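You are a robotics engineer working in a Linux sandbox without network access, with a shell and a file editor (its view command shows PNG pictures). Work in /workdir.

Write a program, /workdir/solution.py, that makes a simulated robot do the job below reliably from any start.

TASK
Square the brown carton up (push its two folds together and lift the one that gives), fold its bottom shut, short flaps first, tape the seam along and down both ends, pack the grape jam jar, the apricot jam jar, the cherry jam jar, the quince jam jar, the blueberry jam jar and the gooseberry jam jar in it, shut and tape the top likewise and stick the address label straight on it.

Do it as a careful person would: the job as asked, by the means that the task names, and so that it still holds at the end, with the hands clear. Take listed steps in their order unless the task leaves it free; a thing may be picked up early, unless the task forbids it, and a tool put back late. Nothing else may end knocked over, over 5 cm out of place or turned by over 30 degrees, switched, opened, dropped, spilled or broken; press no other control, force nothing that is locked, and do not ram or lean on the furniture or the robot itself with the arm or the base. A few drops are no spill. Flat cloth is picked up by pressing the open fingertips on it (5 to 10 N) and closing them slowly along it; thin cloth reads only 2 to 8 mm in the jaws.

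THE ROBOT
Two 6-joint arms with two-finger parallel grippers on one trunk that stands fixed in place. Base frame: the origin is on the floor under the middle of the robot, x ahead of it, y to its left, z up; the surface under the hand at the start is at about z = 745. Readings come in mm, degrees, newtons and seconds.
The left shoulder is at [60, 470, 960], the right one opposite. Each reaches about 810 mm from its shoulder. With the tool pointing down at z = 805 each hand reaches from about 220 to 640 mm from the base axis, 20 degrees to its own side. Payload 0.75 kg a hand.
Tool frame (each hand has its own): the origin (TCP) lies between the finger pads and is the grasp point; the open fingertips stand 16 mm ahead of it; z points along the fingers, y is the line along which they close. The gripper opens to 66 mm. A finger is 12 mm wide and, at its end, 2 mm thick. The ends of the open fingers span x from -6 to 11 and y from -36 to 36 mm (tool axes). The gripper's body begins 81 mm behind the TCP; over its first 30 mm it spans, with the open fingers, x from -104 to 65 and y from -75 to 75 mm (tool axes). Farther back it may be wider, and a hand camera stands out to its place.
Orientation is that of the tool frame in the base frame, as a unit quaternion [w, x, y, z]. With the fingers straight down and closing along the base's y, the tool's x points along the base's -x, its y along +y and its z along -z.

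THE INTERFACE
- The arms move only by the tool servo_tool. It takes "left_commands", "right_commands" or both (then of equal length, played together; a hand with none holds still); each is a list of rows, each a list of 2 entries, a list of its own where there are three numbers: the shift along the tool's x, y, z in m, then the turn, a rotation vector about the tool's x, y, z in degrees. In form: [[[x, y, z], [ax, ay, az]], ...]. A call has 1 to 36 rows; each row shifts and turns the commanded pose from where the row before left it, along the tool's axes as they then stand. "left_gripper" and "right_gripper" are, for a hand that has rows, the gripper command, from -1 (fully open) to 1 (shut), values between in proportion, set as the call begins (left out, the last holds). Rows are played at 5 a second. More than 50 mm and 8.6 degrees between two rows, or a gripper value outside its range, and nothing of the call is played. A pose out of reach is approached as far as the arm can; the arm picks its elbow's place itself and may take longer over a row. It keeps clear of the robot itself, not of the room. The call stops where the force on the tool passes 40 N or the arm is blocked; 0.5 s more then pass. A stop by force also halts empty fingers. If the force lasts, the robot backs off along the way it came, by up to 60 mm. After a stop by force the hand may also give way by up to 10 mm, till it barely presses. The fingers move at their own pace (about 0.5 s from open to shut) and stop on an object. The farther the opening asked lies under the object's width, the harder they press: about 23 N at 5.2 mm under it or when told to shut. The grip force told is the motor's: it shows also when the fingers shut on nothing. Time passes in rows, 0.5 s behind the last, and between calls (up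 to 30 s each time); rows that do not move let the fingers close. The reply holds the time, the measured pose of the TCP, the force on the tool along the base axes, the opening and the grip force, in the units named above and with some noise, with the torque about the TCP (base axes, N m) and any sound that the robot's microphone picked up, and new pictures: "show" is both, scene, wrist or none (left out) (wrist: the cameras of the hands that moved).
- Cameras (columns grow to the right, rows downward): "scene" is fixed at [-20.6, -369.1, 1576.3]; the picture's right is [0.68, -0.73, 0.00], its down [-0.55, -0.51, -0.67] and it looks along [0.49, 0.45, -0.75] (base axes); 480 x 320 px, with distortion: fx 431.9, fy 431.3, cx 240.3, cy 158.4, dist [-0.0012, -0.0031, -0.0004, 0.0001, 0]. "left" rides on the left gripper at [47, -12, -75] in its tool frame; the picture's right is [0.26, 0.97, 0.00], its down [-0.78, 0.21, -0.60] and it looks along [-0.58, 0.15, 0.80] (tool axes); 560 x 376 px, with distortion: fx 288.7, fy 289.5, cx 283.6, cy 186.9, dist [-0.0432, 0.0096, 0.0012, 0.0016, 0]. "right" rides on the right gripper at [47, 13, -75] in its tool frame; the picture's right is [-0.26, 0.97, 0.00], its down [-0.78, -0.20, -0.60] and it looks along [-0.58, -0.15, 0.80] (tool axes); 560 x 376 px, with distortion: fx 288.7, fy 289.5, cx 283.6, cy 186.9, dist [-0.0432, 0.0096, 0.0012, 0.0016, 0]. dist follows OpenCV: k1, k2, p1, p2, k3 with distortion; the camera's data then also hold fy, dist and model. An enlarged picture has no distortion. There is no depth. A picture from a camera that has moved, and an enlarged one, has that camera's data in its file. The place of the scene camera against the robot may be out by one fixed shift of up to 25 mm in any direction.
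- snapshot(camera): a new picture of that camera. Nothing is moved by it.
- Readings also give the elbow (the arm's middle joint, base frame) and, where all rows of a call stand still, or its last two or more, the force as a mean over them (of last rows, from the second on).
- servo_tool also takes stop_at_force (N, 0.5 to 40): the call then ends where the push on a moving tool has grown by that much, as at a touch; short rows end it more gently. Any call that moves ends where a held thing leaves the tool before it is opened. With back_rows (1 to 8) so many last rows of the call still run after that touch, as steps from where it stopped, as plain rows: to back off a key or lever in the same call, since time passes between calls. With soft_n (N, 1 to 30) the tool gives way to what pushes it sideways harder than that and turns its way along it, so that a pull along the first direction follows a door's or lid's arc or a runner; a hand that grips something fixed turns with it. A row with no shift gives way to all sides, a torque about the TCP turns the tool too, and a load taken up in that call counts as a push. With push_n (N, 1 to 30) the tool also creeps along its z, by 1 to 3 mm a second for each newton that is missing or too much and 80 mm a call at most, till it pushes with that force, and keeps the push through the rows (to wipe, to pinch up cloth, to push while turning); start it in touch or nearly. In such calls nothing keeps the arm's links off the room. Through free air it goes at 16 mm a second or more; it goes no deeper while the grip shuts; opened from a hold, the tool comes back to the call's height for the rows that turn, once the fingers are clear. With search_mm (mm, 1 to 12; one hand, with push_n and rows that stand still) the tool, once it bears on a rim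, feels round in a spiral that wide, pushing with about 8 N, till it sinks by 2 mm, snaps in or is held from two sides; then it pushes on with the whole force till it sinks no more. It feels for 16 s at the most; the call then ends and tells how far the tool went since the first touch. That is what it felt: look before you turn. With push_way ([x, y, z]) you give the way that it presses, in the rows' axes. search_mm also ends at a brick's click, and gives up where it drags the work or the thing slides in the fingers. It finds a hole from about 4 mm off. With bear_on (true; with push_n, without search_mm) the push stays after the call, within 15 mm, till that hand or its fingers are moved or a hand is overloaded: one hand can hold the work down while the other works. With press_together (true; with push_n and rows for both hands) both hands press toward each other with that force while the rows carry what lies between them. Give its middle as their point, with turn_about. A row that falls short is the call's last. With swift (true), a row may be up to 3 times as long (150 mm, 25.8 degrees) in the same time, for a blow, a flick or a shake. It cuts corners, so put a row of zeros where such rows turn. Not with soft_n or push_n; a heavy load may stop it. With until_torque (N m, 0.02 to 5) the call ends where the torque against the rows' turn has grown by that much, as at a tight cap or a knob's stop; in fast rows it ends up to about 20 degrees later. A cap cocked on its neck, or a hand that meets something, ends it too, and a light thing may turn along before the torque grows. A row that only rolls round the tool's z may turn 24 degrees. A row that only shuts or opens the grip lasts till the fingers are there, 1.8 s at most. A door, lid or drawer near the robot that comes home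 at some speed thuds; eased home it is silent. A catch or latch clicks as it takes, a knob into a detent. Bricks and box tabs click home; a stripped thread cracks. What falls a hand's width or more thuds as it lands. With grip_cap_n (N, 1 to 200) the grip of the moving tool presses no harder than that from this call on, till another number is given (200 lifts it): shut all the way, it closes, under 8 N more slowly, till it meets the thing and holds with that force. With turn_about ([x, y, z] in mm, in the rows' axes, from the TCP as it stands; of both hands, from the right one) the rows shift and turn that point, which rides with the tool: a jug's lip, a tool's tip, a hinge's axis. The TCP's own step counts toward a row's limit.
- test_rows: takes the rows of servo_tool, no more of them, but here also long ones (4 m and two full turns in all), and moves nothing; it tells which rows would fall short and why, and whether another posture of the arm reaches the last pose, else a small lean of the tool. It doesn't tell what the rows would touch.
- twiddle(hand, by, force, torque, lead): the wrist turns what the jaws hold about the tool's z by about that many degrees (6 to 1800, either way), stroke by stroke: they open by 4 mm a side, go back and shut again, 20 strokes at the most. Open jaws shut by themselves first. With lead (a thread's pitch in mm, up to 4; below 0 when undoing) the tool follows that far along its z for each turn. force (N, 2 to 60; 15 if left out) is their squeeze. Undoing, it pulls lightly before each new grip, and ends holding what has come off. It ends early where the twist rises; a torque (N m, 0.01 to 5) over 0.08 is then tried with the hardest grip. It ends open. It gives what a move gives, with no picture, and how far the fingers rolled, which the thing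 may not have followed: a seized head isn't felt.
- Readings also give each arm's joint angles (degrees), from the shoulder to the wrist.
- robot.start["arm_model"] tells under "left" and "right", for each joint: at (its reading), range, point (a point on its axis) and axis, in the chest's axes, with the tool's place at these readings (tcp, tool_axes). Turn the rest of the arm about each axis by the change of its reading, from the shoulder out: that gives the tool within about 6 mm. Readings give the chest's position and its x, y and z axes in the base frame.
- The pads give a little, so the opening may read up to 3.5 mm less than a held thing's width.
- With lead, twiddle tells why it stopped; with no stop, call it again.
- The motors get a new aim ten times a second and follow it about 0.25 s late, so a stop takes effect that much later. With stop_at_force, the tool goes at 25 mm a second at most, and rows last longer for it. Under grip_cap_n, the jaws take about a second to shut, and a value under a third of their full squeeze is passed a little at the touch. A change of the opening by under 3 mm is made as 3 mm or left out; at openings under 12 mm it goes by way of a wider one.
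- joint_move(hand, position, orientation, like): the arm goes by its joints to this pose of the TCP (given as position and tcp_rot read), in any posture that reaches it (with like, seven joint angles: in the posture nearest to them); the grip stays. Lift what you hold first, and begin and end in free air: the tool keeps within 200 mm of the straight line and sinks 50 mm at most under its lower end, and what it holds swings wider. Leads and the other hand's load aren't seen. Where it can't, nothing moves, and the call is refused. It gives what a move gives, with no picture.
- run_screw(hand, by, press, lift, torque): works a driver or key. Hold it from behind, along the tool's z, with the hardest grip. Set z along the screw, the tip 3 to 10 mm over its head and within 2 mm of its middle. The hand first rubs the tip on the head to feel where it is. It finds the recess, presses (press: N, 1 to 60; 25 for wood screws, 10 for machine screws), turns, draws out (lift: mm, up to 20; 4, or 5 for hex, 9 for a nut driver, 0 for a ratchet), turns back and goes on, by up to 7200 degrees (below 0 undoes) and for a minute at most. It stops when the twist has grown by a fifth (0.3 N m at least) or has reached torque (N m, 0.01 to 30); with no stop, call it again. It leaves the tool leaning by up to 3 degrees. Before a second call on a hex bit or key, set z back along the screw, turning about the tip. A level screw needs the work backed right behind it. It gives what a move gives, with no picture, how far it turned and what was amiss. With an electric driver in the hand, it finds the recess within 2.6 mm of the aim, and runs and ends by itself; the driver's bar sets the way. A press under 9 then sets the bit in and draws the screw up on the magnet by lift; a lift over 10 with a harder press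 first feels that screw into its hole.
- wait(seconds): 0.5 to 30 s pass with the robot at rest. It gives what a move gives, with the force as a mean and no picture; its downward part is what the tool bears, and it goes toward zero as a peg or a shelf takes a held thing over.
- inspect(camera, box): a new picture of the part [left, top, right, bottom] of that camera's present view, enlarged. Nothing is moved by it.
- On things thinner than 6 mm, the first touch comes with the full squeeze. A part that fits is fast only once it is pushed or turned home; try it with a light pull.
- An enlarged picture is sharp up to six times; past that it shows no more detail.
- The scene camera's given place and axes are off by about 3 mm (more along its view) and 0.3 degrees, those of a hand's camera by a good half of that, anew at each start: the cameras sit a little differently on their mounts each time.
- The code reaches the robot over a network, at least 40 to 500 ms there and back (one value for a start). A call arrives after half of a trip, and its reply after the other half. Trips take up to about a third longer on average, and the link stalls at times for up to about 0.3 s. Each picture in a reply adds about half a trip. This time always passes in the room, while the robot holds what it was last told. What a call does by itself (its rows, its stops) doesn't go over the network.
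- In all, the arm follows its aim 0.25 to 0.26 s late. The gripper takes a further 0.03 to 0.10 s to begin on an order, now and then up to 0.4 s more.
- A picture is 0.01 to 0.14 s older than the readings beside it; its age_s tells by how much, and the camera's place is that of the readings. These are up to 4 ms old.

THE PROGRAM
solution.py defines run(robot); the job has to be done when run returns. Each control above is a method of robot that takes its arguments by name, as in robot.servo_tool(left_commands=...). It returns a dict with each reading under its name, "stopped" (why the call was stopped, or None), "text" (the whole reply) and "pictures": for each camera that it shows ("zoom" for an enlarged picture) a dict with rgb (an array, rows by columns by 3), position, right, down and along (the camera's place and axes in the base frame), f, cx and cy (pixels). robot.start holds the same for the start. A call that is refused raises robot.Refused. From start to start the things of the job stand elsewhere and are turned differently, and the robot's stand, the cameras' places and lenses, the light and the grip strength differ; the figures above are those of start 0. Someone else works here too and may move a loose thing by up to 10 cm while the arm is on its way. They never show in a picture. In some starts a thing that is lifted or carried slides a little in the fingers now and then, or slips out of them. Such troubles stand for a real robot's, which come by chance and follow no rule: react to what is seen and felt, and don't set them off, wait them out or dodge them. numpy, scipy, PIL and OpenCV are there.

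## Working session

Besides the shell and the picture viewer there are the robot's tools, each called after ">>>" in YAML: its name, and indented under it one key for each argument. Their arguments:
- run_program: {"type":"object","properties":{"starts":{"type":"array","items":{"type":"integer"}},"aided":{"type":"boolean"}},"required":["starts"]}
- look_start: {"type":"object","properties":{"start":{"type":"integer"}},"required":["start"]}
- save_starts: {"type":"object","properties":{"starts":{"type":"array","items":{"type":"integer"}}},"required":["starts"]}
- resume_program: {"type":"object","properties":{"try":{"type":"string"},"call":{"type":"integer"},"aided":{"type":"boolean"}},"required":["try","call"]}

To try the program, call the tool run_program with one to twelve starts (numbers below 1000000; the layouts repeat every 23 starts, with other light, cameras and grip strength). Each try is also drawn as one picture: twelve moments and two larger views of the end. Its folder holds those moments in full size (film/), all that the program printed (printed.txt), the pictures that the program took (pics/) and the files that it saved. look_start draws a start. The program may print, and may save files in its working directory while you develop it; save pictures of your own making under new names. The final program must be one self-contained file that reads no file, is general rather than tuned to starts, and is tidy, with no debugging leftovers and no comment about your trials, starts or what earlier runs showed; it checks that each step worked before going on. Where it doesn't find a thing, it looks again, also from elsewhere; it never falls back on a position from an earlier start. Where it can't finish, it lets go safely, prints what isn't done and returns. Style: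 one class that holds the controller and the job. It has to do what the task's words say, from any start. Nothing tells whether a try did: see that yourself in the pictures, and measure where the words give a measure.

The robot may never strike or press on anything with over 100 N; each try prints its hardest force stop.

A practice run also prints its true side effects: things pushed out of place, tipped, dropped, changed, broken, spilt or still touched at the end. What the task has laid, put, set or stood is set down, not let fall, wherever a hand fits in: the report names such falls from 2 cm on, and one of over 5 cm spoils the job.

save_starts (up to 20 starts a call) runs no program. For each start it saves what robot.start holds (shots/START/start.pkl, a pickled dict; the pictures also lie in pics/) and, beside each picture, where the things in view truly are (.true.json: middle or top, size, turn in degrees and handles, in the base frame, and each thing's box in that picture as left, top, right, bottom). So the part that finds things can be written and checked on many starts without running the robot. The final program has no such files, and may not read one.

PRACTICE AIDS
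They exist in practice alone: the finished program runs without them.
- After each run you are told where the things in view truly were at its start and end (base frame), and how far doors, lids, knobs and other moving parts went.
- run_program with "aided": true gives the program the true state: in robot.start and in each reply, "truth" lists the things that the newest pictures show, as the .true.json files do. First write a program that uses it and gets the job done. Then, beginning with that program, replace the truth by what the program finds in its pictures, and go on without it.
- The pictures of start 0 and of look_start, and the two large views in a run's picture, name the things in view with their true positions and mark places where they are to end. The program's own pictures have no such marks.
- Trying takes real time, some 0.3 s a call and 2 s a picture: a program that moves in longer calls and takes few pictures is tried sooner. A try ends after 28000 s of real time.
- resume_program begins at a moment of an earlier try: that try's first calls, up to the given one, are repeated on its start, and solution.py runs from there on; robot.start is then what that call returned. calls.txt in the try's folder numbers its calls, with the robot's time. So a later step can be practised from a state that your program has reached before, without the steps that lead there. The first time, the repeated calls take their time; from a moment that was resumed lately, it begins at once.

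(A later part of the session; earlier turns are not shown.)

View /workdir/v/m.png

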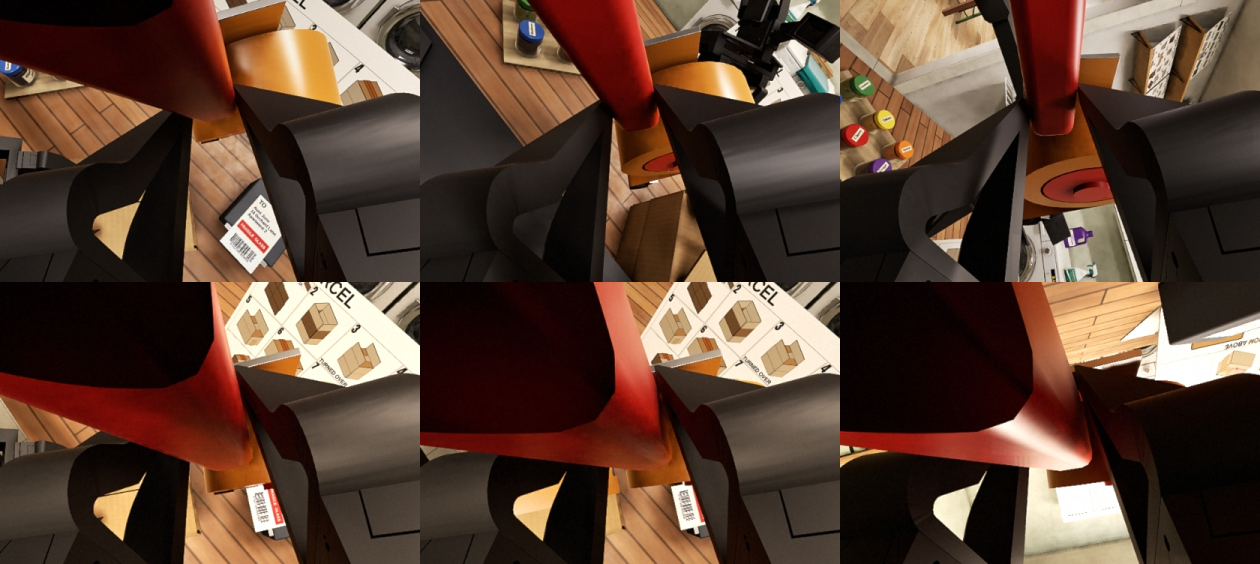

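```bash
cd /workdir && wc -l p1_geo.py p2_img.py p2b_fit.py p3_ctl.py p4_vis.py p5_job.py dev2.py && cat mk.sh && cat p1_geo.py
```

```text
   523 p1_geo.py
    91 p2_img.py
   273 p2b_fit.py
   295 p3_ctl.py
   180 p4_vis.py
   885 p5_job.py
   163 dev2.py
  2410 total
#!/bin/sh
# mk.sh ["RESUME=(..)"] : dev build
cd /workdir; (cat p1_geo.py p2_img.py p2b_fit.py p3_ctl.py p4_vis.py p5_job.py dev2.py; for a in "$@"; do echo "$a"; done) > solution.py; python3 -m py_compile solution.py
"""Set up a flat carton, pack six jam jars in it, tape it shut and label it."""
from contextlib import suppress
from functools import cache, partial
from heapq import heappop, heappush
from itertools import product, takewhile

import cv2
import numpy as np
from scipy.spatial.transform import Rotation

HANDS = ("left", "right")
SIDE = {"left": -1, "right": 1}
EX, EY, EZ = np.eye(3)
TABLE = 745.0

# The arm: its six joints leave out the third reading, which never moves.
LIMITS = np.array([[-175, 175], [-104, 70], [2, 178], [-175, 175], [-105, 126], [-175, 175.0]])
PEDESTAL, UPPER_ARM, FOREARM, HAND, ELBOW_BEND = 127.0, 305.94, 300.0, 199.7, 11.31
FRICTION = np.array([0.245, 0.19, 0.41, 0.09, 0.09, 0.26])
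FRICTION_OF_LOAD = np.array([0, 0.37, 0, 0, 0, 0])
SOFTNESS = np.array([0.65, 0.169, 0.144, 0.58, 0.412, 0.93])
LEVERS = np.array([8, 8, 6, 3, 3.5, 0.8])
TIP = np.array([3, 0, 16.0])
NO_LOAD = 0.0, np.zeros(3), np.zeros((0, 3))

# The carton: half its inner length and width, its board, and its flaps (long, short).
LONG, SHORT, BOARD = 100.0, 70.0, 3.5
HINGE, FLAP = (48.5, 44.5), (70.0, 71.0)
OPEN, SPRUNG, SHUT = (0, 0, 0, 0), (52, 85, 52, 85), (90, 90, 90, 90)
WORK_YAW = -36.5
CARTON_SPREAD = np.array([15, 15, 8, 0, 10, 12, 12, 12, 12, 2, 2, 2, 2])

# The jars in the order of packing, and where they go in the carton.
JARS = ("grape", "apricot", "cherry", "quince", "blueberry", "gooseberry")
SLOTS = ((1, -1), (-1, -1), (1, 1), (-1, 1), (0, -1), (0, 1))
JAR_RADIUS, JAR_HEIGHT, LID_LEVEL = 25.0, 57.0, TABLE + 67

# The tape gun in its own frame: from the middle of the handle, x toward the roller and z along the roll's axis.
ROLL, ROLLER = np.array([129, 25.5, 0.0]), np.array([234.5, -34, 0.0])
GRASP = np.array([48, -7, 34.0])
GUN_LEVEL, GUN_MASS, GUN_CENTRE = TABLE + 29, 0.62, np.array([109, 28, 0.0])
# The outline of the roller's way round the carton: along the seam, above it, and the gun's tilt.
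TAPE_WAY = ((135, 50, -19), (135, -40, -19), (110, -40, -19), (109, 16, -19), (-40, 12, -25), (-108, 12, -45),
            (-131, -4, -51), (-127, -14, -55), (-121, -40, -55), (-114, -42, -36), (-145, 30, -30), (0, 55, -25))

LABEL_LENGTH, LABEL_WIDTH, LABEL_LEVEL = 114.0, 76.0, TABLE + 75

# Colours, as log ratios of red to green and green to blue: the table's, and for others their angle in that plane,
# how far it may be off and their least depth.
WOOD = np.array([0.33, 0.38])
HUES = {"grape": (-52, 40, 0.1), "apricot": (65, 18, 0.45), "cherry": (7, 28, 0.2), "quince": (86, 18, 0.3),
        "blueberry": (-116, 35, 0.15), "gooseberry": (120, 30, 0.2), "red": (7, 30, 0.2)}


# ---------------------------------------------------------------------- vectors and poses

def vec(*a):
    return np.array(a, float)


def unit(v):
    return np.asarray(v, float) / np.linalg.norm(v)


def rot(axis, degrees=1.0):
    return cv2.Rodrigues(np.asarray(axis, float) * np.radians(degrees))[0]


def rotvec(R):
    return Rotation.from_matrix(R).as_rotvec(degrees=True)


def cos(degrees):
    return np.cos(np.radians(degrees))


def sin(degrees):
    return np.sin(np.radians(degrees))


def wrap(degrees):
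    return (degrees + 180) % 360 - 180


def heading(yaw):
    return vec(cos(yaw), sin(yaw), 0)


def yaw_of(way):
    return np.degrees(np.arctan2(way[1], way[0]))


def slant(toward, lean):
    """The way down, leaning by so many degrees toward a level way."""
    return toward * sin(lean) - EZ * cos(lean)


def frame(z, x=None, y=None):
    """Axes with the given z, and x or y as near as may be to the one given."""
    z = unit(z)
    if x is None:
        x = np.cross(y, z)
    x = unit(x - z * (z @ x))
    return np.c_[x, np.cross(z, x), z]


def down(yaw=0.0, pitch=0.0, roll=0.0):
    """Tool axes with the fingers down; a negative pitch leans them toward the yaw's way."""
    return rot(EZ, yaw) @ rot(EY, pitch) @ rot(EX, roll) @ np.diag([-1.0, 1, -1])


def tips_at(point, R):
    """The pose that has the middle of the fingertips at the point."""
    return point - R @ TIP, R


def moved(pose, by):
    return pose[0] + by, pose[1]


def backed(pose, distance):
    return moved(pose, -distance * pose[1][:, 2])


def fork(point, way, lean, side, roll, width):
    """The rear finger's pad at the point, to push along a level way; the hand leans back, and aside by `side`."""
    R = rot(way, side) @ frame(slant(way, lean), x=roll * np.cross(way, EZ))
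    across = R[:, 1] * np.sign(R[:, 1] @ way)
    return tips_at(point + across * width / 2 + 6 * abs(sin(side)) * EZ, R)


def claw(point, way, aside, rise, roll):
    """One open finger's pad at the point, facing along the way and upward; the hand comes in from aside."""
    face = (way * cos(12) - aside * sin(12)) * cos(22) + EZ * sin(22)
    level = unit(np.cross(EZ, face))
    level *= np.sign(level @ aside)
    upward = np.cross(face, level)
    back = level * cos(rise) + upward * np.sign(upward[2]) * sin(rise)
    R = frame(-back * cos(5) - face * sin(5), y=roll * (face * cos(5) - back * sin(5)))
    return tips_at(point + R @ vec(-6 * np.sign(R[:, 0] @ way), 33 * roll, 0), R)


def looking(hand, target, yaw, rise, distance):
    """The pose from which the hand's camera sees the target between the open fingers."""
    way, camera = slant(heading(yaw), 90 - rise), vec(47, 12.5 * SIDE[hand], -75)
    R = frame(way, y=heading(yaw + 90)) @ frame(6 * EZ - camera, y=EY).T
    return target - distance * way - R @ camera, R


def line(start, waypoints, step=30.0, turn=6.0, about=TIP):
    """Poses along straight legs, on which the tool point `about` moves evenly."""
    (p0, R0), poses = start, []
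    for p, R in waypoints:
        v, a, b = rotvec(R0.T @ R), p0 + R0 @ about, p + R @ about
        n = int(np.ceil(max(1, np.linalg.norm(p - p0) / step, np.linalg.norm(v) / turn)))
        for t in np.arange(1, n + 1) / n:
            Rt = R0 @ rot(v, t)
            poses.append((a + (b - a) * t - Rt @ about, Rt))
        p0, R0 = p, R
    return poses


def best(options, score, enough=10.0):
    """The first option that scores enough, else the best one, with its score."""
    top = None, -9999.0
    for option in options:
        value = score(option)
        if value >= enough:
            return option, value
        if value > top[1] + 0.3:
            top = option, value
    return top


# ---------------------------------------------------------------------- the arms

def arm_at(hand, tilt=(0, 0)):
    """An arm's side, shoulder and base axes, with its pedestal tilted about x and y."""
    axes = rot((*tilt, 0))
    return SIDE[hand], vec(60, -470 * SIDE[hand], 960 - PEDESTAL) + PEDESTAL * axes[:, 2], axes


AS_READ = {hand: arm_at(hand) for hand in HANDS}


def chain(arm, q):
    """Elbow, wrist, tool axes and joint axes at these joint angles."""
    s, shoulder, base = arm
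    R1 = base @ rot(EZ, s * q[0])
    R3 = R1 @ rot(EY, q[1] + q[2])
    R4 = R3 @ rot(EZ, s * q[3])
    R = R4 @ rot(EY, q[4]) @ rot(EZ, s * q[5])
    elbow = shoulder + R1 @ vec(sin(q[1] + ELBOW_BEND), 0, cos(q[1] + ELBOW_BEND)) * UPPER_ARM
    axes = np.array([s * R1[:, 2], R1[:, 1], R1[:, 1], s * R3[:, 2], R4[:, 1], s * R[:, 2]])
    return elbow, elbow + R3[:, 2] * FOREARM, R, axes


def fk(arm, q):
    _, wrist, R, _ = chain(arm, q)
    return wrist + R[:, 2] * HAND, R


def ik(arm, pose, near=None, flip=0):
    """Joint angles for a pose: those nearest to `near`, else with the given wrist flip; None if out of reach."""
    (s, shoulder, base), (p, R) = arm, pose
    w = (p - R[:, 2] * HAND - shoulder) @ base
    d = np.linalg.norm(w)
    if not 60 < d < UPPER_ARM + FOREARM - 1:
        return None
    lift = np.degrees(np.arccos((UPPER_ARM**2 + d * d - FOREARM**2) / (2 * UPPER_ARM * d)))
    bend = np.degrees(np.arccos((UPPER_ARM**2 + FOREARM**2 - d * d) / (2 * UPPER_ARM * FOREARM)))
    q1, q2, q3 = yaw_of(w), np.degrees(np.arccos(w[2] / d)) - lift - ELBOW_BEND, 180 - bend + ELBOW_BEND
    M = (base @ rot(EZ, q1) @ rot(EY, q2 + q3)).T @ R
    q4, q5, q6 = yaw_of(M[:, 2]), np.degrees(np.arccos(np.clip(M[2, 2], -1, 1))), yaw_of((-M[2, 0], M[2, 1]))
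    both = [vec(s * q1, q2, q3, s * q4, q5, s * q6),
            vec(s * q1, q2, q3, s * wrap(q4 + 180), -q5, s * wrap(q6 + 180))]
    if near is None:
        return both[flip]
    return min((near + wrap(q - near) for q in both), key=lambda q: abs(q - near).sum())


def follow(arm, poses, q):
    """Joint angles along the poses, going on from q; None if one is out of reach."""
    angles = []
    for pose in poses:
        q = None if q is None else ik(arm, pose, q)
        if q is None:
            return None
        angles.append(q)
    return np.array(angles)


def margin(q):
    """Degrees left to the nearest joint limit."""
    return -999.0 if q is None else min((q - LIMITS[:, 0]).min(), (LIMITS[:, 1] - q).min())


def comfort(angles):
    """How far a run of joint angles keeps from the limits, a straight wrist and a straight elbow."""
    if angles is None:
        return -999.0
    return 2 * min(margin(angles) - 6, (angles[:, 4] * np.sign(angles[0, 4])).min() - 10, angles[:, 2].min() - 28)


def sag(arm, q, load, push):
    """Degrees by which each joint gives way to gravity and to the tool's push.

    The load is a mass and its place in the tool; the push is a force in the base frame and its place in the tool.
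    """
    elbow, wrist, R, axes = chain(arm, q)
    shoulder, weight = arm[1], -9.81 * EZ
    forces = [((shoulder + elbow) / 2, 0.55 * weight), ((elbow + wrist) / 2, 0.78 * weight),
              (wrist + R @ vec(-9, 0, 95), 0.87 * weight), (wrist + R @ (load[1] + HAND * EZ), load[0] * weight),
              (wrist + R @ (push[3:] + HAND * EZ), -push[:3])]
    places, forces = np.array(forces).transpose(1, 0, 2)
    pivots = zip([shoulder] * 2 + [elbow] + [wrist] * 3, (0, 0, 1, 2, 2, 2), axes)
    return SOFTNESS * [np.cross(places[k:] - pivot, forces[k:]).sum(0) @ axis for pivot, k, axis in pivots] / 1000


# ---------------------------------------------------------------------- shapes and distances

def block(low, high, place=(0, 0, 0), axes=np.eye(3)):
    """A box from corner to corner in the given frame, as its middle, axes and half sizes."""
    low, high = vec(*low), vec(*high)
    return place + axes @ (low + high) / 2, axes, abs(high - low) / 2


def skin(blocks, spacing=20.0):
    """Points all over the faces of the blocks."""
    points = []
    for middle, axes, half in blocks:
        grid = np.stack(np.meshgrid(*[np.linspace(-1, 1, 2 + int(2 * h / spacing)) for h in half]), -1).reshape(-1, 3)
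        points.append(middle + (grid[abs(grid).max(1) == 1] * half) @ axes.T)
    return np.concatenate(points)


def gaps(points, blocks):
    """Each point's distance from the nearest block; negative inside one."""
    out = np.full(len(points), 99.0)
    centre, radius = (points.max(0) + points.min(0)) / 2, np.linalg.norm(np.ptp(points, axis=0)) / 2
    for middle, axes, half in blocks:
        if (abs((centre - middle) @ axes) - half).max() < radius + 40:
            d = abs((points - middle) @ axes) - half
            out = np.minimum(out, np.sqrt((np.maximum(d, 0) ** 2).sum(1)) + np.minimum(d.max(1), 0))
    return out


# The gripper's body in the tool frame: rail, hand camera, depth camera and motor.
BODY = [block((-22, -75, -108), (22, 75, -81)), block((20, -28, -104), (65, 28, -76)),
        block((-104, -23, -147), (-40, 23, -103)), block((-42, -32, -200), (28, 32, -108))]
BODY_SKIN = skin(BODY, 24)
PLATFORM = block((-300, -700, 774), (184, 700, 845))
TABLE_TOP = block((0, -900, TABLE - 99), (999, 900, TABLE))
GUN = [block((-65, -11, -15), (70, 11, 15)), block((70, -30, -29), (180, 78, 29)),
       block((150, -47, -29), (246, 0, 29))]


def bulk(name, x):
    """Blocks round the named thing, given its place and its yaw (of a jar: the height of its lid)."""
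    place, axes = vec(*x[:2], TABLE), rot(EZ, x[2])
    if name in JARS:
        return [block((-23, -23, 0), (23, 23, x[2] - TABLE), place)]
    return {"tape gun": [(place + axes @ middle + (GUN_LEVEL - TABLE) * EZ, axes, half) for middle, _, half in GUN],
            "label": [block((-33, -60, 0), (85, 60, 75), place, axes), block((-57, -38, 50), (57, 38, 75), place, axes)],
            "board": [block((-135, -90, 0), (135, 90, 10), place, axes)],
            "leaflet": [block((0, -210, 0), (20, 210, 282), place, axes @ rot(EY, 20))]}[name]


def finger_skin(width):
    """Points on the edges of both tapered fingers, from their tips back."""
    t = np.linspace(0, 90, 10)
    x, inner, outer = np.minimum(6 + 0.33 * t, 30), 0.09 * t, np.minimum(2 + 0.42 * t, 24)
    return np.stack([np.c_[TIP[0] + a * x, b * (width / 2 + y), TIP[2] - t]
                     for a in (-1, 1) for b in (-1, 1) for y in (inner, outer)], 1).reshape(-1, 3)


def clearance(arm, q, blocks, width=66.0):
    """The distance of hand and forearm from the blocks; only the fingers may come down to the table."""
    elbow, wrist, R, _ = chain(arm, q)
    hand = wrist + (np.r_[BODY_SKIN, finger_skin(width)] + HAND * EZ) @ R.T
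    return min(gaps(hand, blocks).min(), gaps(np.linspace(wrist, elbow, 9), blocks).min() - 42,
               hand[:len(BODY_SKIN), 2].min() - TABLE)


def arm_blocks(arm, q):
    elbow, wrist, R, _ = chain(arm, q)
    p = wrist + HAND * R[:, 2]
    return [(p + R @ middle, R, half) for middle, _, half in BODY] + [
        block((-20, -45, -81), (20, 45, -20), p, R),
        block((-40, -40, -30), (40, 40, FOREARM), wrist, frame(elbow - wrist, x=EZ + 0.01))]


# ---------------------------------------------------------------------- the carton

def carton(x, y, yaw, roll=0, skew=90, upper=OPEN, lower=OPEN):
    """A carton's state. Its own z runs from the lower to the upper flaps; `skew` is 90 when it is square.

    The flaps are given by how far they are folded in, on the walls at its -y, +x, +y and -x.
    """
    return vec(x, y, yaw, roll, skew, *upper, *lower)


def carton_corners(state):
    side = vec(cos(state[4]), sin(state[4]), 0)
    return [a * LONG * EX + b * SHORT * side for a, b in ((-1, -1), (1, -1), (1, 1), (-1, 1))]


def own_plates(state):
    """The four walls and the eight flaps as blocks, in the carton's own frame."""
    corners, walls, flaps = carton_corners(state), [], [[], []]
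    for k in range(4):
        a, b = corners[k], corners[(k + 1) % 4]
        half, hinge = (LONG, SHORT)[k % 2], HINGE[k % 2]
        along = (b - a) / (2 * half)
        axes = np.array([[along[0], -along[1], 0], [along[1], along[0], 0], [0, 0, 1]])
        middle = (a + b) / 2 - BOARD / 2 * axes[:, 1]
        walls.append((middle, axes, vec(half, BOARD / 2, hinge)))
        for end, sign in enumerate((1, -1)):
            turned = axes @ rot(EX, -sign * state[5 + 4 * end + k])
            flaps[end].append((middle + sign * (hinge * EZ + FLAP[k % 2] / 2 * turned[:, 2]), turned,
                               vec(half - 2, BOARD / 2, FLAP[k % 2] / 2)))
    return walls + flaps[0] + flaps[1]


def carton_pose(state, own=None):
    """The carton's middle and axes as it rests on the table."""
    K = rot(EZ, state[2]) @ rot(EX, state[3])
    lowest = min(K[2] @ middle - abs(K[2] @ axes) @ half for middle, axes, half in own or own_plates(state))
    return vec(state[0], state[1], TABLE - lowest), K


def plates(state):
    own = own_plates(state)
    M, K = carton_pose(state, own)
    return [(M + K @ middle, K @ axes, half) for middle, axes, half in own]


def hinge_of(M, way, long):
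    """The middle of the upper hinge whose flap folds along the way."""
    return M - ((SHORT if long else LONG) + BOARD / 2) * way + HINGE[not long] * EZ


def on_flap(M, way, long, angle, radius):
    """A point on the outside of that flap, folded in by the angle."""
    return hinge_of(M, way, long) + rot(np.cross(EZ, way), angle) @ (radius * EZ - BOARD / 2 * way)


def pinching(state, flap, angle, radius, along, lean, roll):
    """The jaws on an upper flap of the upright carton, from above and leaning along the flap."""
    middle, axes, half = plates(state)[flap]
    way, edge = axes[:, 1], -axes[:, 0]
    turn = rot(edge, angle)
    return tips_at(middle + half[2] * EZ + turn @ (radius * EZ + along * edge),
                   turn @ frame(slant(edge, lean), y=roll * way))


def changed(state, place=None, yaw=None, roll=None, skew=None, upper=None):
    new = state.copy()
    for part, value in ((slice(2), place), (2, yaw), (3, roll), (4, skew), (slice(5, 9), upper)):
        if value is not None:
            new[part] = value
    return new


def is_shut(state, lower=False):
    return state[5 + 4 * lower:9 + 4 * lower].min() > 72


def plainest(state):
    """The same carton, told so that a lying open one has a skew under 90, and a flat one has no bent flaps."""
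    x, y, yaw, roll, skew = state[:5]
    if roll > 45 and skew > 100 and not is_shut(state, lower=True):
        return plainest(carton(x, y, wrap(yaw + 180), roll, 180 - skew, state[[9, 12, 11, 10]], state[[5, 8, 7, 6]]))
    return carton(x, y, yaw, roll, np.clip(skew, 1.5, 15)) if skew < 15 else state


def postures(state):
    """The ways in which the carton may have come to rest, were it let fall or knocked over."""
    x, y, yaw = state[:3]
    if not is_shut(state) and not is_shut(state, lower=True):
        return [carton(x, y, yaw, *posture) for posture in ((90, 2), (90, 40), (90, 85), (0, 40), (0, 90), (0, 140))]
    return [carton(x, y, yaw, upper=upper, lower=lower) for upper, lower in ((SHUT, OPEN), (OPEN, SHUT), (SHUT, SHUT))] + [
        carton(x, y, yaw, 90, lower=SHUT)]


def outline(*states):
    return np.concatenate([skin(plates(state), 40) for state in states])


def ground(state):
    """The point of the table under the carton's middle, and the level ways along and across the carton."""
    return vec(state[0], state[1], TABLE), heading(state[2]), heading(state[2] + 90)


def diagonal(skew):
    """The length of the diagonal between the two folds, and its angle from the long walls."""
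    half = LONG * EX + SHORT * heading(skew)
    return 2 * np.linalg.norm(half), yaw_of(half)


# ---------------------------------------------------------------------- how the hands meet the carton

def squeezing(hand, turn, along, roll, state, gap=0, up=0):
    """Both open fingers against the edge of the flat that faces this way from its length."""
    middle, out, edge = ground(changed(state, yaw=state[2] + turn))
    half = LONG + SHORT + 2 if turn % 180 == 0 else HINGE[0] + FLAP[0]
    out = out * -SIDE[hand]
    return tips_at(middle + along * edge + (half + gap + 6) * out + (up + 1) * EZ, frame(slant(-out, 8), x=roll * out))


def pinning(side, state, lean, turn, roll, across, height):
    """The shut fingers, aslant, on the ledge by which the flat's lower flap juts out on the right (side 1) or left."""
    middle, u, v = ground(state)
    v = side * v
    way = rot(EZ, side * turn) @ v
    R = frame(slant(way, lean), x=roll * np.cross(way, EZ))
    return tips_at(middle - 80 * u - (across + 1 + 6 * abs(sin(turn))) * v + (height + 1.4) * EZ, R)


def hooking(side, aside, rise, state, angle, beyond=0, radius=2 * SHORT):
    """One finger behind the flat's far fold, which has risen by the angle."""
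    middle, u, v = ground(state)
    point = middle + (LONG - SHORT + beyond + radius * cos(angle)) * u + side * aside * v + radius * sin(angle) * EZ
    return claw(point, -u, side * v, rise, side)


def fold_line(state):
    """The yaw of the line through the standing tube's two folds, from right to left."""
    return (state[2] + diagonal(state[4])[1]) % 180


def cradling(hand, state, skew, gap=0):
    """The half-open jaws round a fold of the standing tube, as it is squeezed from this state to that skew."""
    length, angle = diagonal(skew)
    out = -SIDE[hand] * heading(fold_line(state) - angle + skew / 2)
    point = vec(*state[:2], TABLE + 138) - SIDE[hand] * (length / 2 + gap) * heading(fold_line(state))
    R = frame(slant(-out, 60), x=-EZ)
    return tips_at(point + out * (BOARD - 13 * cos(skew / 2)) / sin(skew / 2) + 6 * R[:, 0] * np.sign(R[:, 0] @ out), R)


def carrying(start, end, lift, flap, along, turn, pitch, roll):
    """Poses that take an upper long flap in the jaws, lift the carton by it and set it down in another state.

    The jaws bend the flap outward: by the pitch as they take it, and then by as much as the carton's weight does.
    """
    own, outward = own_plates(start), (flap - 1) * EY
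    point = own[flap][0] + vec(along, 0, HINGE[0] + 14)

    def holding(share, bend):
        (M, K), bent = carton_pose(start + (end - start) * share, own), rot(np.cross(EZ, outward), bend)
        return tips_at(M + K @ point, K @ bent @ frame(rot(EY, turn) @ -EZ, y=roll * EY))

    taking, down_again = holding(0, pitch), moved(holding(1, 8), 3 * EZ + 10 * rot(EZ, end[2]) @ outward)
    held = [moved(holding(share, 10), lift * EZ) for share in np.linspace(max(pitch - 10, 0) / 90, 1, 10)]
    landing = moved(down_again, 14 * EZ - 14 * rot(EZ, end[2]) @ outward)
    return [moved(taking, 75 * carton_pose(start, own)[1][:, 2]), taking, *held, landing, down_again, backed(down_again, 80)]


def folding(M, way, long, width, along, lean, side, roll, angle, radius, out=0):
    """A finger's pad on the outside of a flap."""
    point = on_flap(M, way, long, angle, radius) + along * np.cross(EZ, way) - out * way
    return fork(point, way, lean, side, roll, width)


def creeping(M, way, along, side, roll, angle, radius, out=0, lean=None):
    """The shut fingers on the outside of a long flap, with the hand far over to one end of it."""
    edge = np.cross(EZ, way)
    lean = np.interp(angle, (0, 90), (28, 10)) if lean is None else lean
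    point = on_flap(M, way, True, angle, radius) + along * edge - out * way + 6 * sin(side) * EZ
    return tips_at(point, rot(edge, -lean) @ frame(slant(edge, side), y=roll * way))


def tipping(hand, roll, point, yaw, swing, gap):
    """A finger's pad on an end wall, level with the point."""
    way = -SIDE[hand] * heading(yaw)
    R = rot(heading(yaw), -swing) @ frame(slant(way, 30), x=roll * heading(yaw + 90))
    return tips_at(point - (LONG + BOARD + gap) * way + 33 * R[:, 1] * np.sign(R[:, 1] @ way), R)


def gun_axes(u, tilt):
    """The gun's axes as it runs against the way u, roller down; a negative tilt has the roller trail."""
    x, z = slant(-u, tilt), np.cross(u, EZ)
    return np.c_[x, np.cross(z, x), z]
```

```bash
cd /workdir && sed -n 1,420p p5_job.py
```

```text
    # ------------------------------------------------------------------ setting the carton up

    def site(self, points, x, y, enough=40):
        """A place near this one where the points that belong to it keep well clear of everything."""
        places = [vec(x + dx, y + dy) for dx in range(-10, 21, 5) for dy in range(-120, 36, 5)]
        return max(places, key=lambda place: min(gaps(points(place), self.fixed()).min(), enough)
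                   - 0.2 * np.linalg.norm(place - vec(x, y)))

    def at_work(self, state):
        """The carton upright where both hands have room to work on it, and the right arm can run the gun along it."""
        def placed(place):
            return changed(state, place, WORK_YAW + place[1] / 10, 0)

        def points(place):
            return np.r_[outline(placed(place)), skin([block((-135, -32, 0), (140, 32, 60), *carton_pose(placed(place)))])]

        return placed(self.site(points, 335, 10, 14))

    def opening(self, state):
        """The hand that hooks the flat in this state, its poses and the pinning hand's, and how well all that suits."""
        value, side = gaps(outline(state), self.fixed()).min() + 4, 1 if state[1] > 0 else -1
        if value < 0:
            return None, None, None, value - 50
        hooks, pins = HANDS[::side]
        hook, hook_room = self.choose(hooks, partial(hooking, side), product((-35, -15), (45, 55, 65)),
                                      [(state, 0, 10), (state, 0), (state, 40), (state, 90)])
        rising = block((-170, -112, 70), (170, 112, 140), ground(state)[0], rot(EZ, state[2]))
        pin, pin_room = self.choose(pins, partial(pinning, side, state),
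                                    product((47, 44, 41, 37), (0, -10, 10, -20, 20, -30, 30, 45), (1, -1)),
                                    [(145, 30), (140, 0), (104, 0)], self.fixed() + [rising], 0)
        return side, hook, pin, min(value, hook_room, pin_room, self.standing_up(changed(state, skew=39))[1])

    def lay_out(self):
        """Slide the flat to where both hands can work on it, its folds near and far."""
        places = [changed(self.box, vec(x, side * y) + 170 * heading(side * yaw)[:2], side * yaw)
                  for x, y, yaw, side in product((198, 212), range(15, 96, 10), (0, 5, 10, 15), (1, -1))]
        places.sort(key=lambda state: abs(abs(state[1]) - 55) + 3 * abs(abs(state[2]) - 4) + abs(state[0] - 368)
                    + 0.3 * abs(state[1] - self.box[1]))
        goal, value = best(places, lambda state: self.opening(state)[-1], enough=8)
        self.note("GOAL", goal[:3], round(value))
        for slides in range(7):
            room = self.opening(self.box)[-1] if abs(wrap(self.box[2])) < 20 else -99
            if room > min(3, value - 3) - 1.5 * slides or not self.slide(goal) and room > -8:
                return
        raise RuntimeError("the flat carton won't slide into place")

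    def way_to_slide(self, goal):
        """Search for a way to slide the flat to the goal; gives the first grip on it and the states that it passes."""
        start, cell = self.box, vec(14, 14, 8)
        target = np.r_[goal[:2] - start[:2], wrap(goal[2] - start[2])] / cell
        grips = [(facing, left, right) for facing in (0, 90, 180, 270) for left in range(-70, 136, 34)
                 for right in (left, left - 34, left + 34) if max(abs(left), abs(right)) < (136 if facing % 180 else 75)]

        def state(node):
            return start + np.r_[cell * node, np.zeros(10)]

        @cache
        def free(node):
            return gaps(outline(state(node)), self.fixed()).min()

        @cache
        def fits(node, hand, facing, along):
            return best((-1, 1), lambda roll: self.suits(hand, [squeezing(hand, facing, along, roll, state(node), 6)])[0])[1]

        def room(node, grip):
            if free(node) < min(3, free((0, 0, 0))) or sin(state(node)[2] + grip[0]) < 0.1:
                return -99
            return min(max(free(node), 0), *[fits(node, hand, grip[0], along) for hand, along in zip(HANDS, grip[1:])])

        queue, seen = [(0, 0, (((0, 0, 0), grip),)) for grip in grips], set()
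        while queue and len(seen) < 30000:
            _, cost, way = heappop(queue)
            node, grip = way[-1]
            if way[-1] in seen or seen.add(way[-1]) or room(node, grip) < -4:
                continue
            if abs(node - target).max() <= 0.5:
                leg = [state(node) for node, _ in takewhile(lambda part: part[1] == way[0][1], way)]
                self.note("WAY", len(seen), round(cost), [(state(n)[:3].round().tolist(), g) for (n, g), (_, h) in zip(way, way[1:] + ((0, 0),)) if g != h])
                return way[0][1], leg[1:] + [goal] * (len(leg) == len(way))
            cost += max(0, 8 - room(node, grip)) / 3 + abs(grip[1] - grip[2]) / 200
            moves = [(tuple(a + b for a, b in zip(node, by)), grip, np.linalg.norm(by))
                     for by in product((-1, 0, 1), repeat=3)]
            for near, other, length in moves + [(node, other, 6) for other in grips if node != (0, 0, 0)]:
                heappush(queue, (cost + length + 3 * np.linalg.norm(near - target), cost + length, (*way, (near, other))))
        return None, []

    def slide(self, goal):
        """Squeeze the flat between both hands, and slide it as far toward the goal as one grip allows, if any does."""
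        start, (grip, path) = self.box, self.way_to_slide(goal)
        for count in range(len(path), 0, -1):
            path = path[:count]
            found = [self.choose(hand, partial(squeezing, hand, grip[0], along), [(-1,), (1,)],
                                 [(state, 6) for state in (start, *path)]) for hand, along in zip(HANDS, grip[1:])]
            if min(value for _, value in found) > -6:
                break
        else:
            self.find_carton()
            return False
        hands = {hand: maker for hand, (maker, _) in zip(HANDS, found)}
        self.go_both(hands, [(start, 10, 40), (path[-1],)])
        self.confirm()

        def squeeze(state, force):
            return {hand: SIDE[hand] * force * heading(state[2] + grip[0]) for hand in HANDS}

        self.move_both(hands, (start, 9, 12), (start, 9), grip=66, step=8)
        self.move_both(hands, (start, -2), step=2, pushes=squeeze(start, 7))
        self.move_both(hands, *[(state, -2) for state in path], step=8, pushes=squeeze(path[-1], 7))
        self.move_both(hands, (path[-1], 8), step=3, pushes=squeeze(start, 0))
        self.move_both(hands, (path[-1], 15, 50))
        self.find_carton(path[-1], start)
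        return True

    def open_up(self):
        """Pin the flat's lower side down, push the far fold against the pin and lift it."""
        self.lay_out()
        flat, (_, u, v) = self.box, ground(self.box)
        side, hooking_at, pin = self.opening(flat)[:3]
        (hooks, pins), pull, hook = HANDS[::side], unit(u + 0.28 * side * v), partial(hooking_at, flat)
        self.go(pins, pin(145, 30), pin(104, 0))
        self.go(hooks, moved(hook(0, 10), 40 * EZ), hook(90))
        self.confirm()
        self.move(pins, pin(140, 8), grip=0)
        self.move(pins, pin(140, -7), step=2)
        level = self.lag(pins)[2] - 7
        self.note("table", round(level, 1))
        self.move(pins, pin(140, level + 5.5), pin(126, level + 5.5), step=2)
        self.settle(pins, 1)
        self.move(pins, pin(114, level + 5.5), pin(111, level + 3), pin(108, level - 1), step=2)
        self.note("landed", round(self.lag(pins)[2] - 1, 1))
        self.move(pins, pin(108, level + 2), push=-10 * EZ)
        hook = partial(hooking_at, self.confirm(hooks))
        self.move(hooks, moved(hook(0, 10), 12 * EZ), hook(0, 10), step=4, grip=66)
        self.move(hooks, hook(0), step=3, push=-4 * pull)
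        self.move(hooks, hook(6), hook(12), step=4)
        self.note_state()
        self.move(pins, pin(104, level + 2), step=3, push=4 * side * v - 10 * EZ)
        self.play({hand: [self.aim(hand)] * 3 for hand in HANDS}, pushes={pins: 5 * pull - 25 * EZ, hooks: -10 * pull})
        self.move(hooks, hook(18, 0, 136), hook(25, 0, 136), step=4)
        self.note_state()
        self.move(hooks, *[hook(angle, 3, 130) for angle in range(30, 91, 5)], step=12)
        self.note_state()
        self.move(hooks, *[hook(angle, 3, 130) for angle in range(85, 34, -5)], hook(35, 25), step=15, push=0 * EZ)
        self.move(pins, pin(104, level + 10), pin(145, 30), push=0 * EZ)
        self.find_carton(changed(flat, flat[:2] - 15 * u[:2], skew=39), flat)
        if self.box[4] < 20:
            raise RuntimeError("the carton stays flat")

    def standing(self, skew):
        """The tube upright with its folds left and right, where it has room to be squeezed."""
        states = [carton(0, 0, 90 - diagonal(angle)[1], 0, angle) for angle in (skew, 90, 135)]
        points = outline(*states)
        return changed(states[0], self.site(lambda place: points + vec(*place, 0), 345, 40))

    def standing_up(self, lying):
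        """The right hand's poses that stand the lying tube up, its state then, and how well the poses suit."""
        end = self.standing(lying[4])
        option, value = best(product((-65, -80), (0, -15, 15), (25, 35), (1, -1)),
                             lambda o: self.suits("right", carrying(lying, end, 90, 2, *o))[0])
        return (option and carrying(lying, end, 90, 2, *option), end), value

    def pinch(self, hand):
        if not 0.8 < self.grip(hand, 0) < 9:
            raise RuntimeError("the jaws missed the flap")

    def carry(self, hand, poses, end):
        """Take the carton by a flap and set it down in another state."""
        if not poses:
            raise RuntimeError(f"the {hand} hand can't reach the flap")
        self.go(hand, *poses)
        self.confirm()
        self.move(hand, poses[1], step=15, grip=66)
        self.pinch(hand)
        self.way_back[hand] = partial(self.retrace, hand, poses[1:-1])
        self.move(hand, *poses[2:-2])
        self.move(hand, poses[-2], step=3)
        self.release(hand)
        self.note_state()
        self.grip(hand, 30)
        self.move(hand, poses[-1])
        self.find_carton(end, self.box)

    def turn_to(self, place, yaw):
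        """Lift the upright carton a little by a long flap, and set it down at this place and yaw, or halfway there."""
        start = self.box
        turns = sorted((wrap(yaw - start[2]), wrap(yaw + 180 - start[2])), key=abs)
        options = [(hand, changed(start, place, start[2] + share * turn), 35, flap, along, lean, 0, roll)
                   for share in (1, 0.5) for turn in turns if abs(turn) < 125 for lean in (0, 15, -15)
                   for along in (0, -40, 40) for hand in HANDS for flap in (2, 0) for roll in (1, -1)]
        (hand, *option), _ = best(options, lambda o: self.suits(o[0], carrying(start, *o[1:]))[0], 6)
        self.note("TURN", hand, option[0][:3], option[1:], round(_))
        self.carry(hand, carrying(start, *option), option[0])

    def square_up(self):
        """Squeeze the two folds toward each other, farther each time, until the tube springs back square."""
        def room(hand):
            poses = [cradling(hand, self.box, *key) for key in ((self.box[4], 70), (self.box[4],), (150,))]
            return self.suits(hand, poses)[0]

        farthest = 142
        for _ in range(6):
            tube, skew = self.box, self.box[4]
            if skew > 85:
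                return
            if abs(fold_line(tube) - 90) > 25 or min(map(room, HANDS)) < -5:
                upright = self.standing(skew)
                self.turn_to(upright[:2], upright[2])
                continue
            hands = {hand: partial(cradling, hand, tube) for hand in HANDS}
            self.go_both(hands, [(skew, 70), (skew,), (150,)])
            self.confirm()
            self.move_both(hands, (skew, 8), grip=60, step=15)
            self.move_both(hands, (skew, 5), grip=26)
            self.move_both(hands, *[(angle, -4) for angle in np.linspace(skew, farthest, 12)], step=10)
            self.note_state()
            self.call("wait", seconds=6)
            self.move_both(hands, *[(angle,) for angle in np.linspace(farthest, 80, 7)], (80, 40), step=10)
            self.find_carton(changed(tube, yaw=tube[2] + diagonal(skew)[1] - diagonal(90)[1], skew=90), tube)
            farthest += 5 * (self.box[4] > 65)
        raise RuntimeError("the carton won't stay square")

    def clasp(self, hands, path, steps):
        """Take the carton between both hands by its end walls, and let it go again; the path's keys are for `tipping`."""
        self.go_both(hands, path)
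        self.confirm()
        legs = [(path[1:2], 12, 0), (path[2:3], 2, 7), *[(path[a:b], step, 7) for a, b, step in steps],
                (path[-2:-1], 1, 0), (path[-1:], 12, 0)]
        for keys, step, force in legs:
            self.move_both(hands, *keys, step=step, grip=66,
                           pushes={hand: -SIDE[hand] * force * heading(keys[0][1]) for hand in HANDS})
            self.note_state()

    def shove(self, place, yaw):
        """Slide the upright carton between both hands to this place and yaw, or part of the way."""
        M = self.upright()[0] + 10 * EZ
        way = np.r_[place - M[:2], 0, wrap(yaw - self.box[2])]

        def keys(share, swing):
            points = [(M + t * way[:3], self.box[2] + t * way[3], swing) for t in np.linspace(0, share, 5)]
            (start, *first), (end, *last) = points[0], points[-1]
            return [(start + 40 * EZ, *first, 35), (start, *first, 8), *[(*point, 0) for point in points],
                    (end, *last, 5), (end + 40 * EZ, *last, 35)]

        def planned(*option):
            return {hand: self.choose(hand, partial(tipping, hand), [(1,), (-1,)], keys(*option)) for hand in HANDS}

        option, value = best(product((1, 0.5), (0, -20, 20, -40, 40)),
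                             lambda option: min(found[1] for found in planned(*option).values()), 3)
        self.note("SHOVE", way, option, round(value))
        if value < -8:
            raise RuntimeError("the hands have no room round the carton")
        self.clasp({hand: found[0] for hand, found in planned(*option).items()}, keys(*option), [(3, 7, 5)])
        self.find_carton(changed(self.box, M[:2] + option[0] * way[:2], self.box[2] + option[0] * way[3]), self.box)

    def centre(self, loaded=False, slack=1.7):
        """Bring the upright carton to where both hands and the tape gun have room."""
        for _ in range(3):
            goal, light = self.at_work(self.box), not loaded and max(self.box[5], self.box[7]) < 15
            off = max(np.linalg.norm(self.box[:2] - goal[:2]) / 11, abs(wrap(2 * (self.box[2] - goal[2]))) / 4)
            if off < slack:
                return
            (self.turn_to if light else self.shove)(goal[:2], goal[2])

    def set_up(self):
        """From whatever state the flat carton has got to, make it a square tube that stands on its flaps."""
        if self.box[4] < 20:
            self.open_up()
        if self.box[3] > 45:
            found, value = self.standing_up(self.box)
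            self.note("STAND", found[1][:3], round(value))
            self.carry("right", *found)
        if self.box[3] > 45:
            raise RuntimeError("the carton doesn't stand")
        self.square_up()
        self.centre(slack=1)

    # ------------------------------------------------------------------ flaps

    def upright(self):
        """The upright carton's middle, and the ways along it (away from the robot) and across it."""
        if abs(wrap(self.box[2] - WORK_YAW)) > 90:
            self.box = np.r_[self.box[:2], wrap(self.box[2] + 180), self.box[3:5],
                             np.roll(self.box[5:].reshape(2, 4), 2, 1).ravel()]
        return carton_pose(self.box)[0], *ground(self.box)[1:]

    def roll_flap(self, flap, farthest, rest):
        """Take a flap in the jaws, roll it to an angle and let it go at another; unlike a push, that shifts nothing."""
        self.upright()
        first, blocks = self.box[5 + flap], self.fixed() + plates(self.box)[5 - flap % 2:8:2]

        def rolling(hand, along, lean, roll, angle, back=0):
            return backed(pinching(self.box, flap, angle, 25, along, lean, roll), back)

        def score(option):
            poses = [rolling(*option, *key) for key in ((first, 70), (first,), ((first + farthest) / 2,), (farthest,))]
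            return self.suits(option[0], poses, blocks, 30)[0]

        option, value = best(product(HANDS[::1 if flap > 1 else -1], (0, 15, -15), (0, 10, -10, 20, -20), (1, -1)), score, 6)
        self.note("ROLL", option, round(value))
        hand, roll = option[0], partial(rolling, *option)
        self.go(hand, roll(first, 70), roll(farthest))
        self.confirm()
        self.move(hand, roll(first), step=15, grip=44)
        self.pinch(hand)
        self.move(hand, *map(roll, np.linspace(first, farthest, 10)), push=-6 * EZ)
        self.note_state()
        self.move(hand, *map(roll, np.linspace(farthest, rest, 4)[1:]), push=0 * EZ)
        self.grip(hand, 30)
        self.move(hand, roll(rest - 2, 75))
        self.find_carton(changed(self.box, upper=np.where(np.arange(4) == flap, rest, self.box[5:9])))

    def crease_short_flaps(self, deepest):
        """Fold each short flap in beyond level while the other hand backs the carton, and let it spring back."""
        for flap in (0, 2, 1, 3):
            self.upright()
            if flap % 2 == 0 and self.box[5 + flap] > 18:
                self.roll_flap(flap, -35, -10)
            if flap % 2 and self.box[5 + flap] < 15:
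                self.roll_flap(flap, 48, 24)
        M, u, _ = self.upright()
        first = {"left": self.box[8], "right": self.box[6]}
        options = list(product((20, 30), (0, 10, -10, 20, -20, 30, -30), (1, -1)))
        hands = {hand: self.plan(hand, partial(folding, M, -SIDE[hand] * u, False, 44, 0), options,
                                 [(first[hand], 95, 18), (0, 15), (45, 50), (90, 50), (deepest, 50)]) for hand in HANDS}
        for hand in HANDS:
            self.go(hand, hands[hand](first[hand], 95, 18), hands[hand](90, 50))
        self.confirm()
        self.play({hand: line(self.aim(hand), [hands[hand](first[hand], 55, out) for out in (18, 4)], 12)
                   for hand in HANDS}, dict.fromkeys(HANDS, 44))
        for hand in HANDS:
            sweep = [hands[hand](angle, 54) for angle in np.linspace(first[hand], deepest, 9)]
            self.move(hand, *sweep, *sweep[:1:-1], step=12)
        self.move_both(hands, (20, 95, 10))
        self.find_carton(changed(self.box, upper=(self.box[5], 55, self.box[7], 55)))
        if min(self.box[6], self.box[8]) < 30:
            raise RuntimeError("a short flap stays up")

    def hold_short_flaps(self):
        """The open right hand holds both short flaps down, one under each finger; returns its pose over them."""
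        M, u, v = self.upright()
        left = partial(folding, M, u, False, 0, 20, 35, 0, 1)
        right = partial(folding, M, -u, False, 66, 15, 0, -14, -1)
        self.go("left", left(20, 85), left(90, 42))
        self.go("right", right(30, 90), right(92, 66), moved(right(92, 67), 60 * EZ))
        self.confirm()
        self.move("left", left(45, 50), left(70, 44), left(93, 42), step=12, grip=0)
        self.move("right", right(35, 55), right(45, 52), right(70, 52), right(92, 54), step=12, grip=66)
        self.move("right", moved(right(92, 69), -3 * EZ), step=5, push=-6 * EZ - 2 * u)
        goal = self.aim("right")
        for _ in range(3):
            short = (self.measured("right")[0] - goal[0]) @ u
            if short > 2:
                self.shift("right", -0.8 * short * u, step=3)
        self.move("left", left(70, 44), left(45, 50), left(10, 95, 10), step=12)
        self.box = changed(self.box, upper=(self.box[5], 90, self.box[7], 90))
        self.note_state()
        return moved(right(92, 67), 70 * EZ)

    def start_long_flap(self, empty):
        """The left hand folds its long flap over the short ones; gives the poses by which it lets go again.

        The empty carton would slide away from a push, so there the jaws take the flap and roll it.
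        """
        (M, _, v), beside = self.upright(), self.fixed() + self.other_arm("left")
        if empty:
            roll = self.plan("left", lambda along, lean, roll, angle: pinching(self.box, 2, angle, 16, along, lean, roll),
                             product((-70, -55), (55, 45), (1, -1)), [(0,), (25,), (45,)], beside)
            self.go("left", backed(roll(0), 70), roll(65))
            self.move("left", roll(0), step=15, grip=40)
            self.pinch("left")
            self.move("left", *map(roll, range(5, 46, 5)), push=-8 * EZ)
            return [roll(55), roll(65)], [roll(55), roll(45), roll(35)], backed(roll(30), 70)
        push = self.plan("left", partial(creeping, M, -v), product((-60, -75), (50, 35, 65), (-1, 1)),
                         [(0, 95, 25), (0, 58), (48, 52), (65, 52)], beside, 0)
        self.go("left", push(0, 95, 25), push(65, 52))
        self.move("left", push(0, 62, 20), step=12, grip=0)
        self.move("left", *[push(angle, 60) for angle in (0, 8, 15, 22, 30)], push(40, 55), push(48, 52), step=8)
        return [push(65, 52)], [push(45, 55), push(25, 60)], push(10, 95, 10)

    def shut_flaps(self, empty):
        """Shut the upper flaps, short ones first; the left hand ends astride the seam and holds them."""
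        fresh = (self.box[5:9] < (25, 45, 25, 45)).any()
        if fresh:
            self.crease_short_flaps(115 if empty else 106)
            above = self.hold_short_flaps()
            onward, back, away = self.start_long_flap(empty)
            self.note("LONG", self.lag("left"), self.last["left_gripper_width"])
            if np.linalg.norm(self.lag("left")) > 16 or self.last["left_gripper_width"] > 10:
                raise RuntimeError("a short flap is in the long one's way")
            self.move("right", above, step=12, push=0 * EZ)
            self.move("left", *onward, step=8, push=-12 * EZ * empty)
            self.box = changed(self.box, upper=(self.box[5], 90, 65, 90))
            self.note_state()
        M, u, v = self.upright()

        def pushing(middle, side, roll, angle, radius, out=0):
            return folding(M, v, True, 0, np.interp(angle, (60, 90), (middle, -45)), 30, side, roll, angle, radius, out)

        right = self.plan("right", pushing, product((15, 0, -15), (0, 10, -10, 20, -20, 30, -30), (-1, 1)),
                          [(0, 95, 30), (0, 50), (45, 50), (90, 50)], self.fixed() + self.other_arm("right"), 0)
        self.go("right", right(0, 95, 30), right(90, 50))
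        self.move("right", right(0, 60, 20), step=12, grip=0)
        self.move("right", *[right(angle, 61) for angle in (0, 8, 15, 22, 30)], right(45, 55), right(60, 52), step=8)
        self.note_state()
        self.move("right", right(75, 50), right(90, 48), step=8, push=-15 * EZ)
        self.note_state()
        if fresh:
            self.move("left", *back, step=8, push=0 * EZ)
            self.grip("left", 30)
            self.move("left", away)
        self.box = changed(self.box, upper=(85, 90, 32, 90))
        self.note_state()

        def astride(along, side, roll, angle, radius, out=0):
            return creeping(M, -v, along, side, roll, angle, radius, out - 33, 0)

        left = self.plan("left", astride, product((-15, -25), (50, 40, 60), (-1, 1)), [(0, 100, 5), (30, 52), (90, 38)],
                         self.fixed() + self.other_arm("left"))
        self.go("left", left(0, 100, 5), left(90, 38))
```

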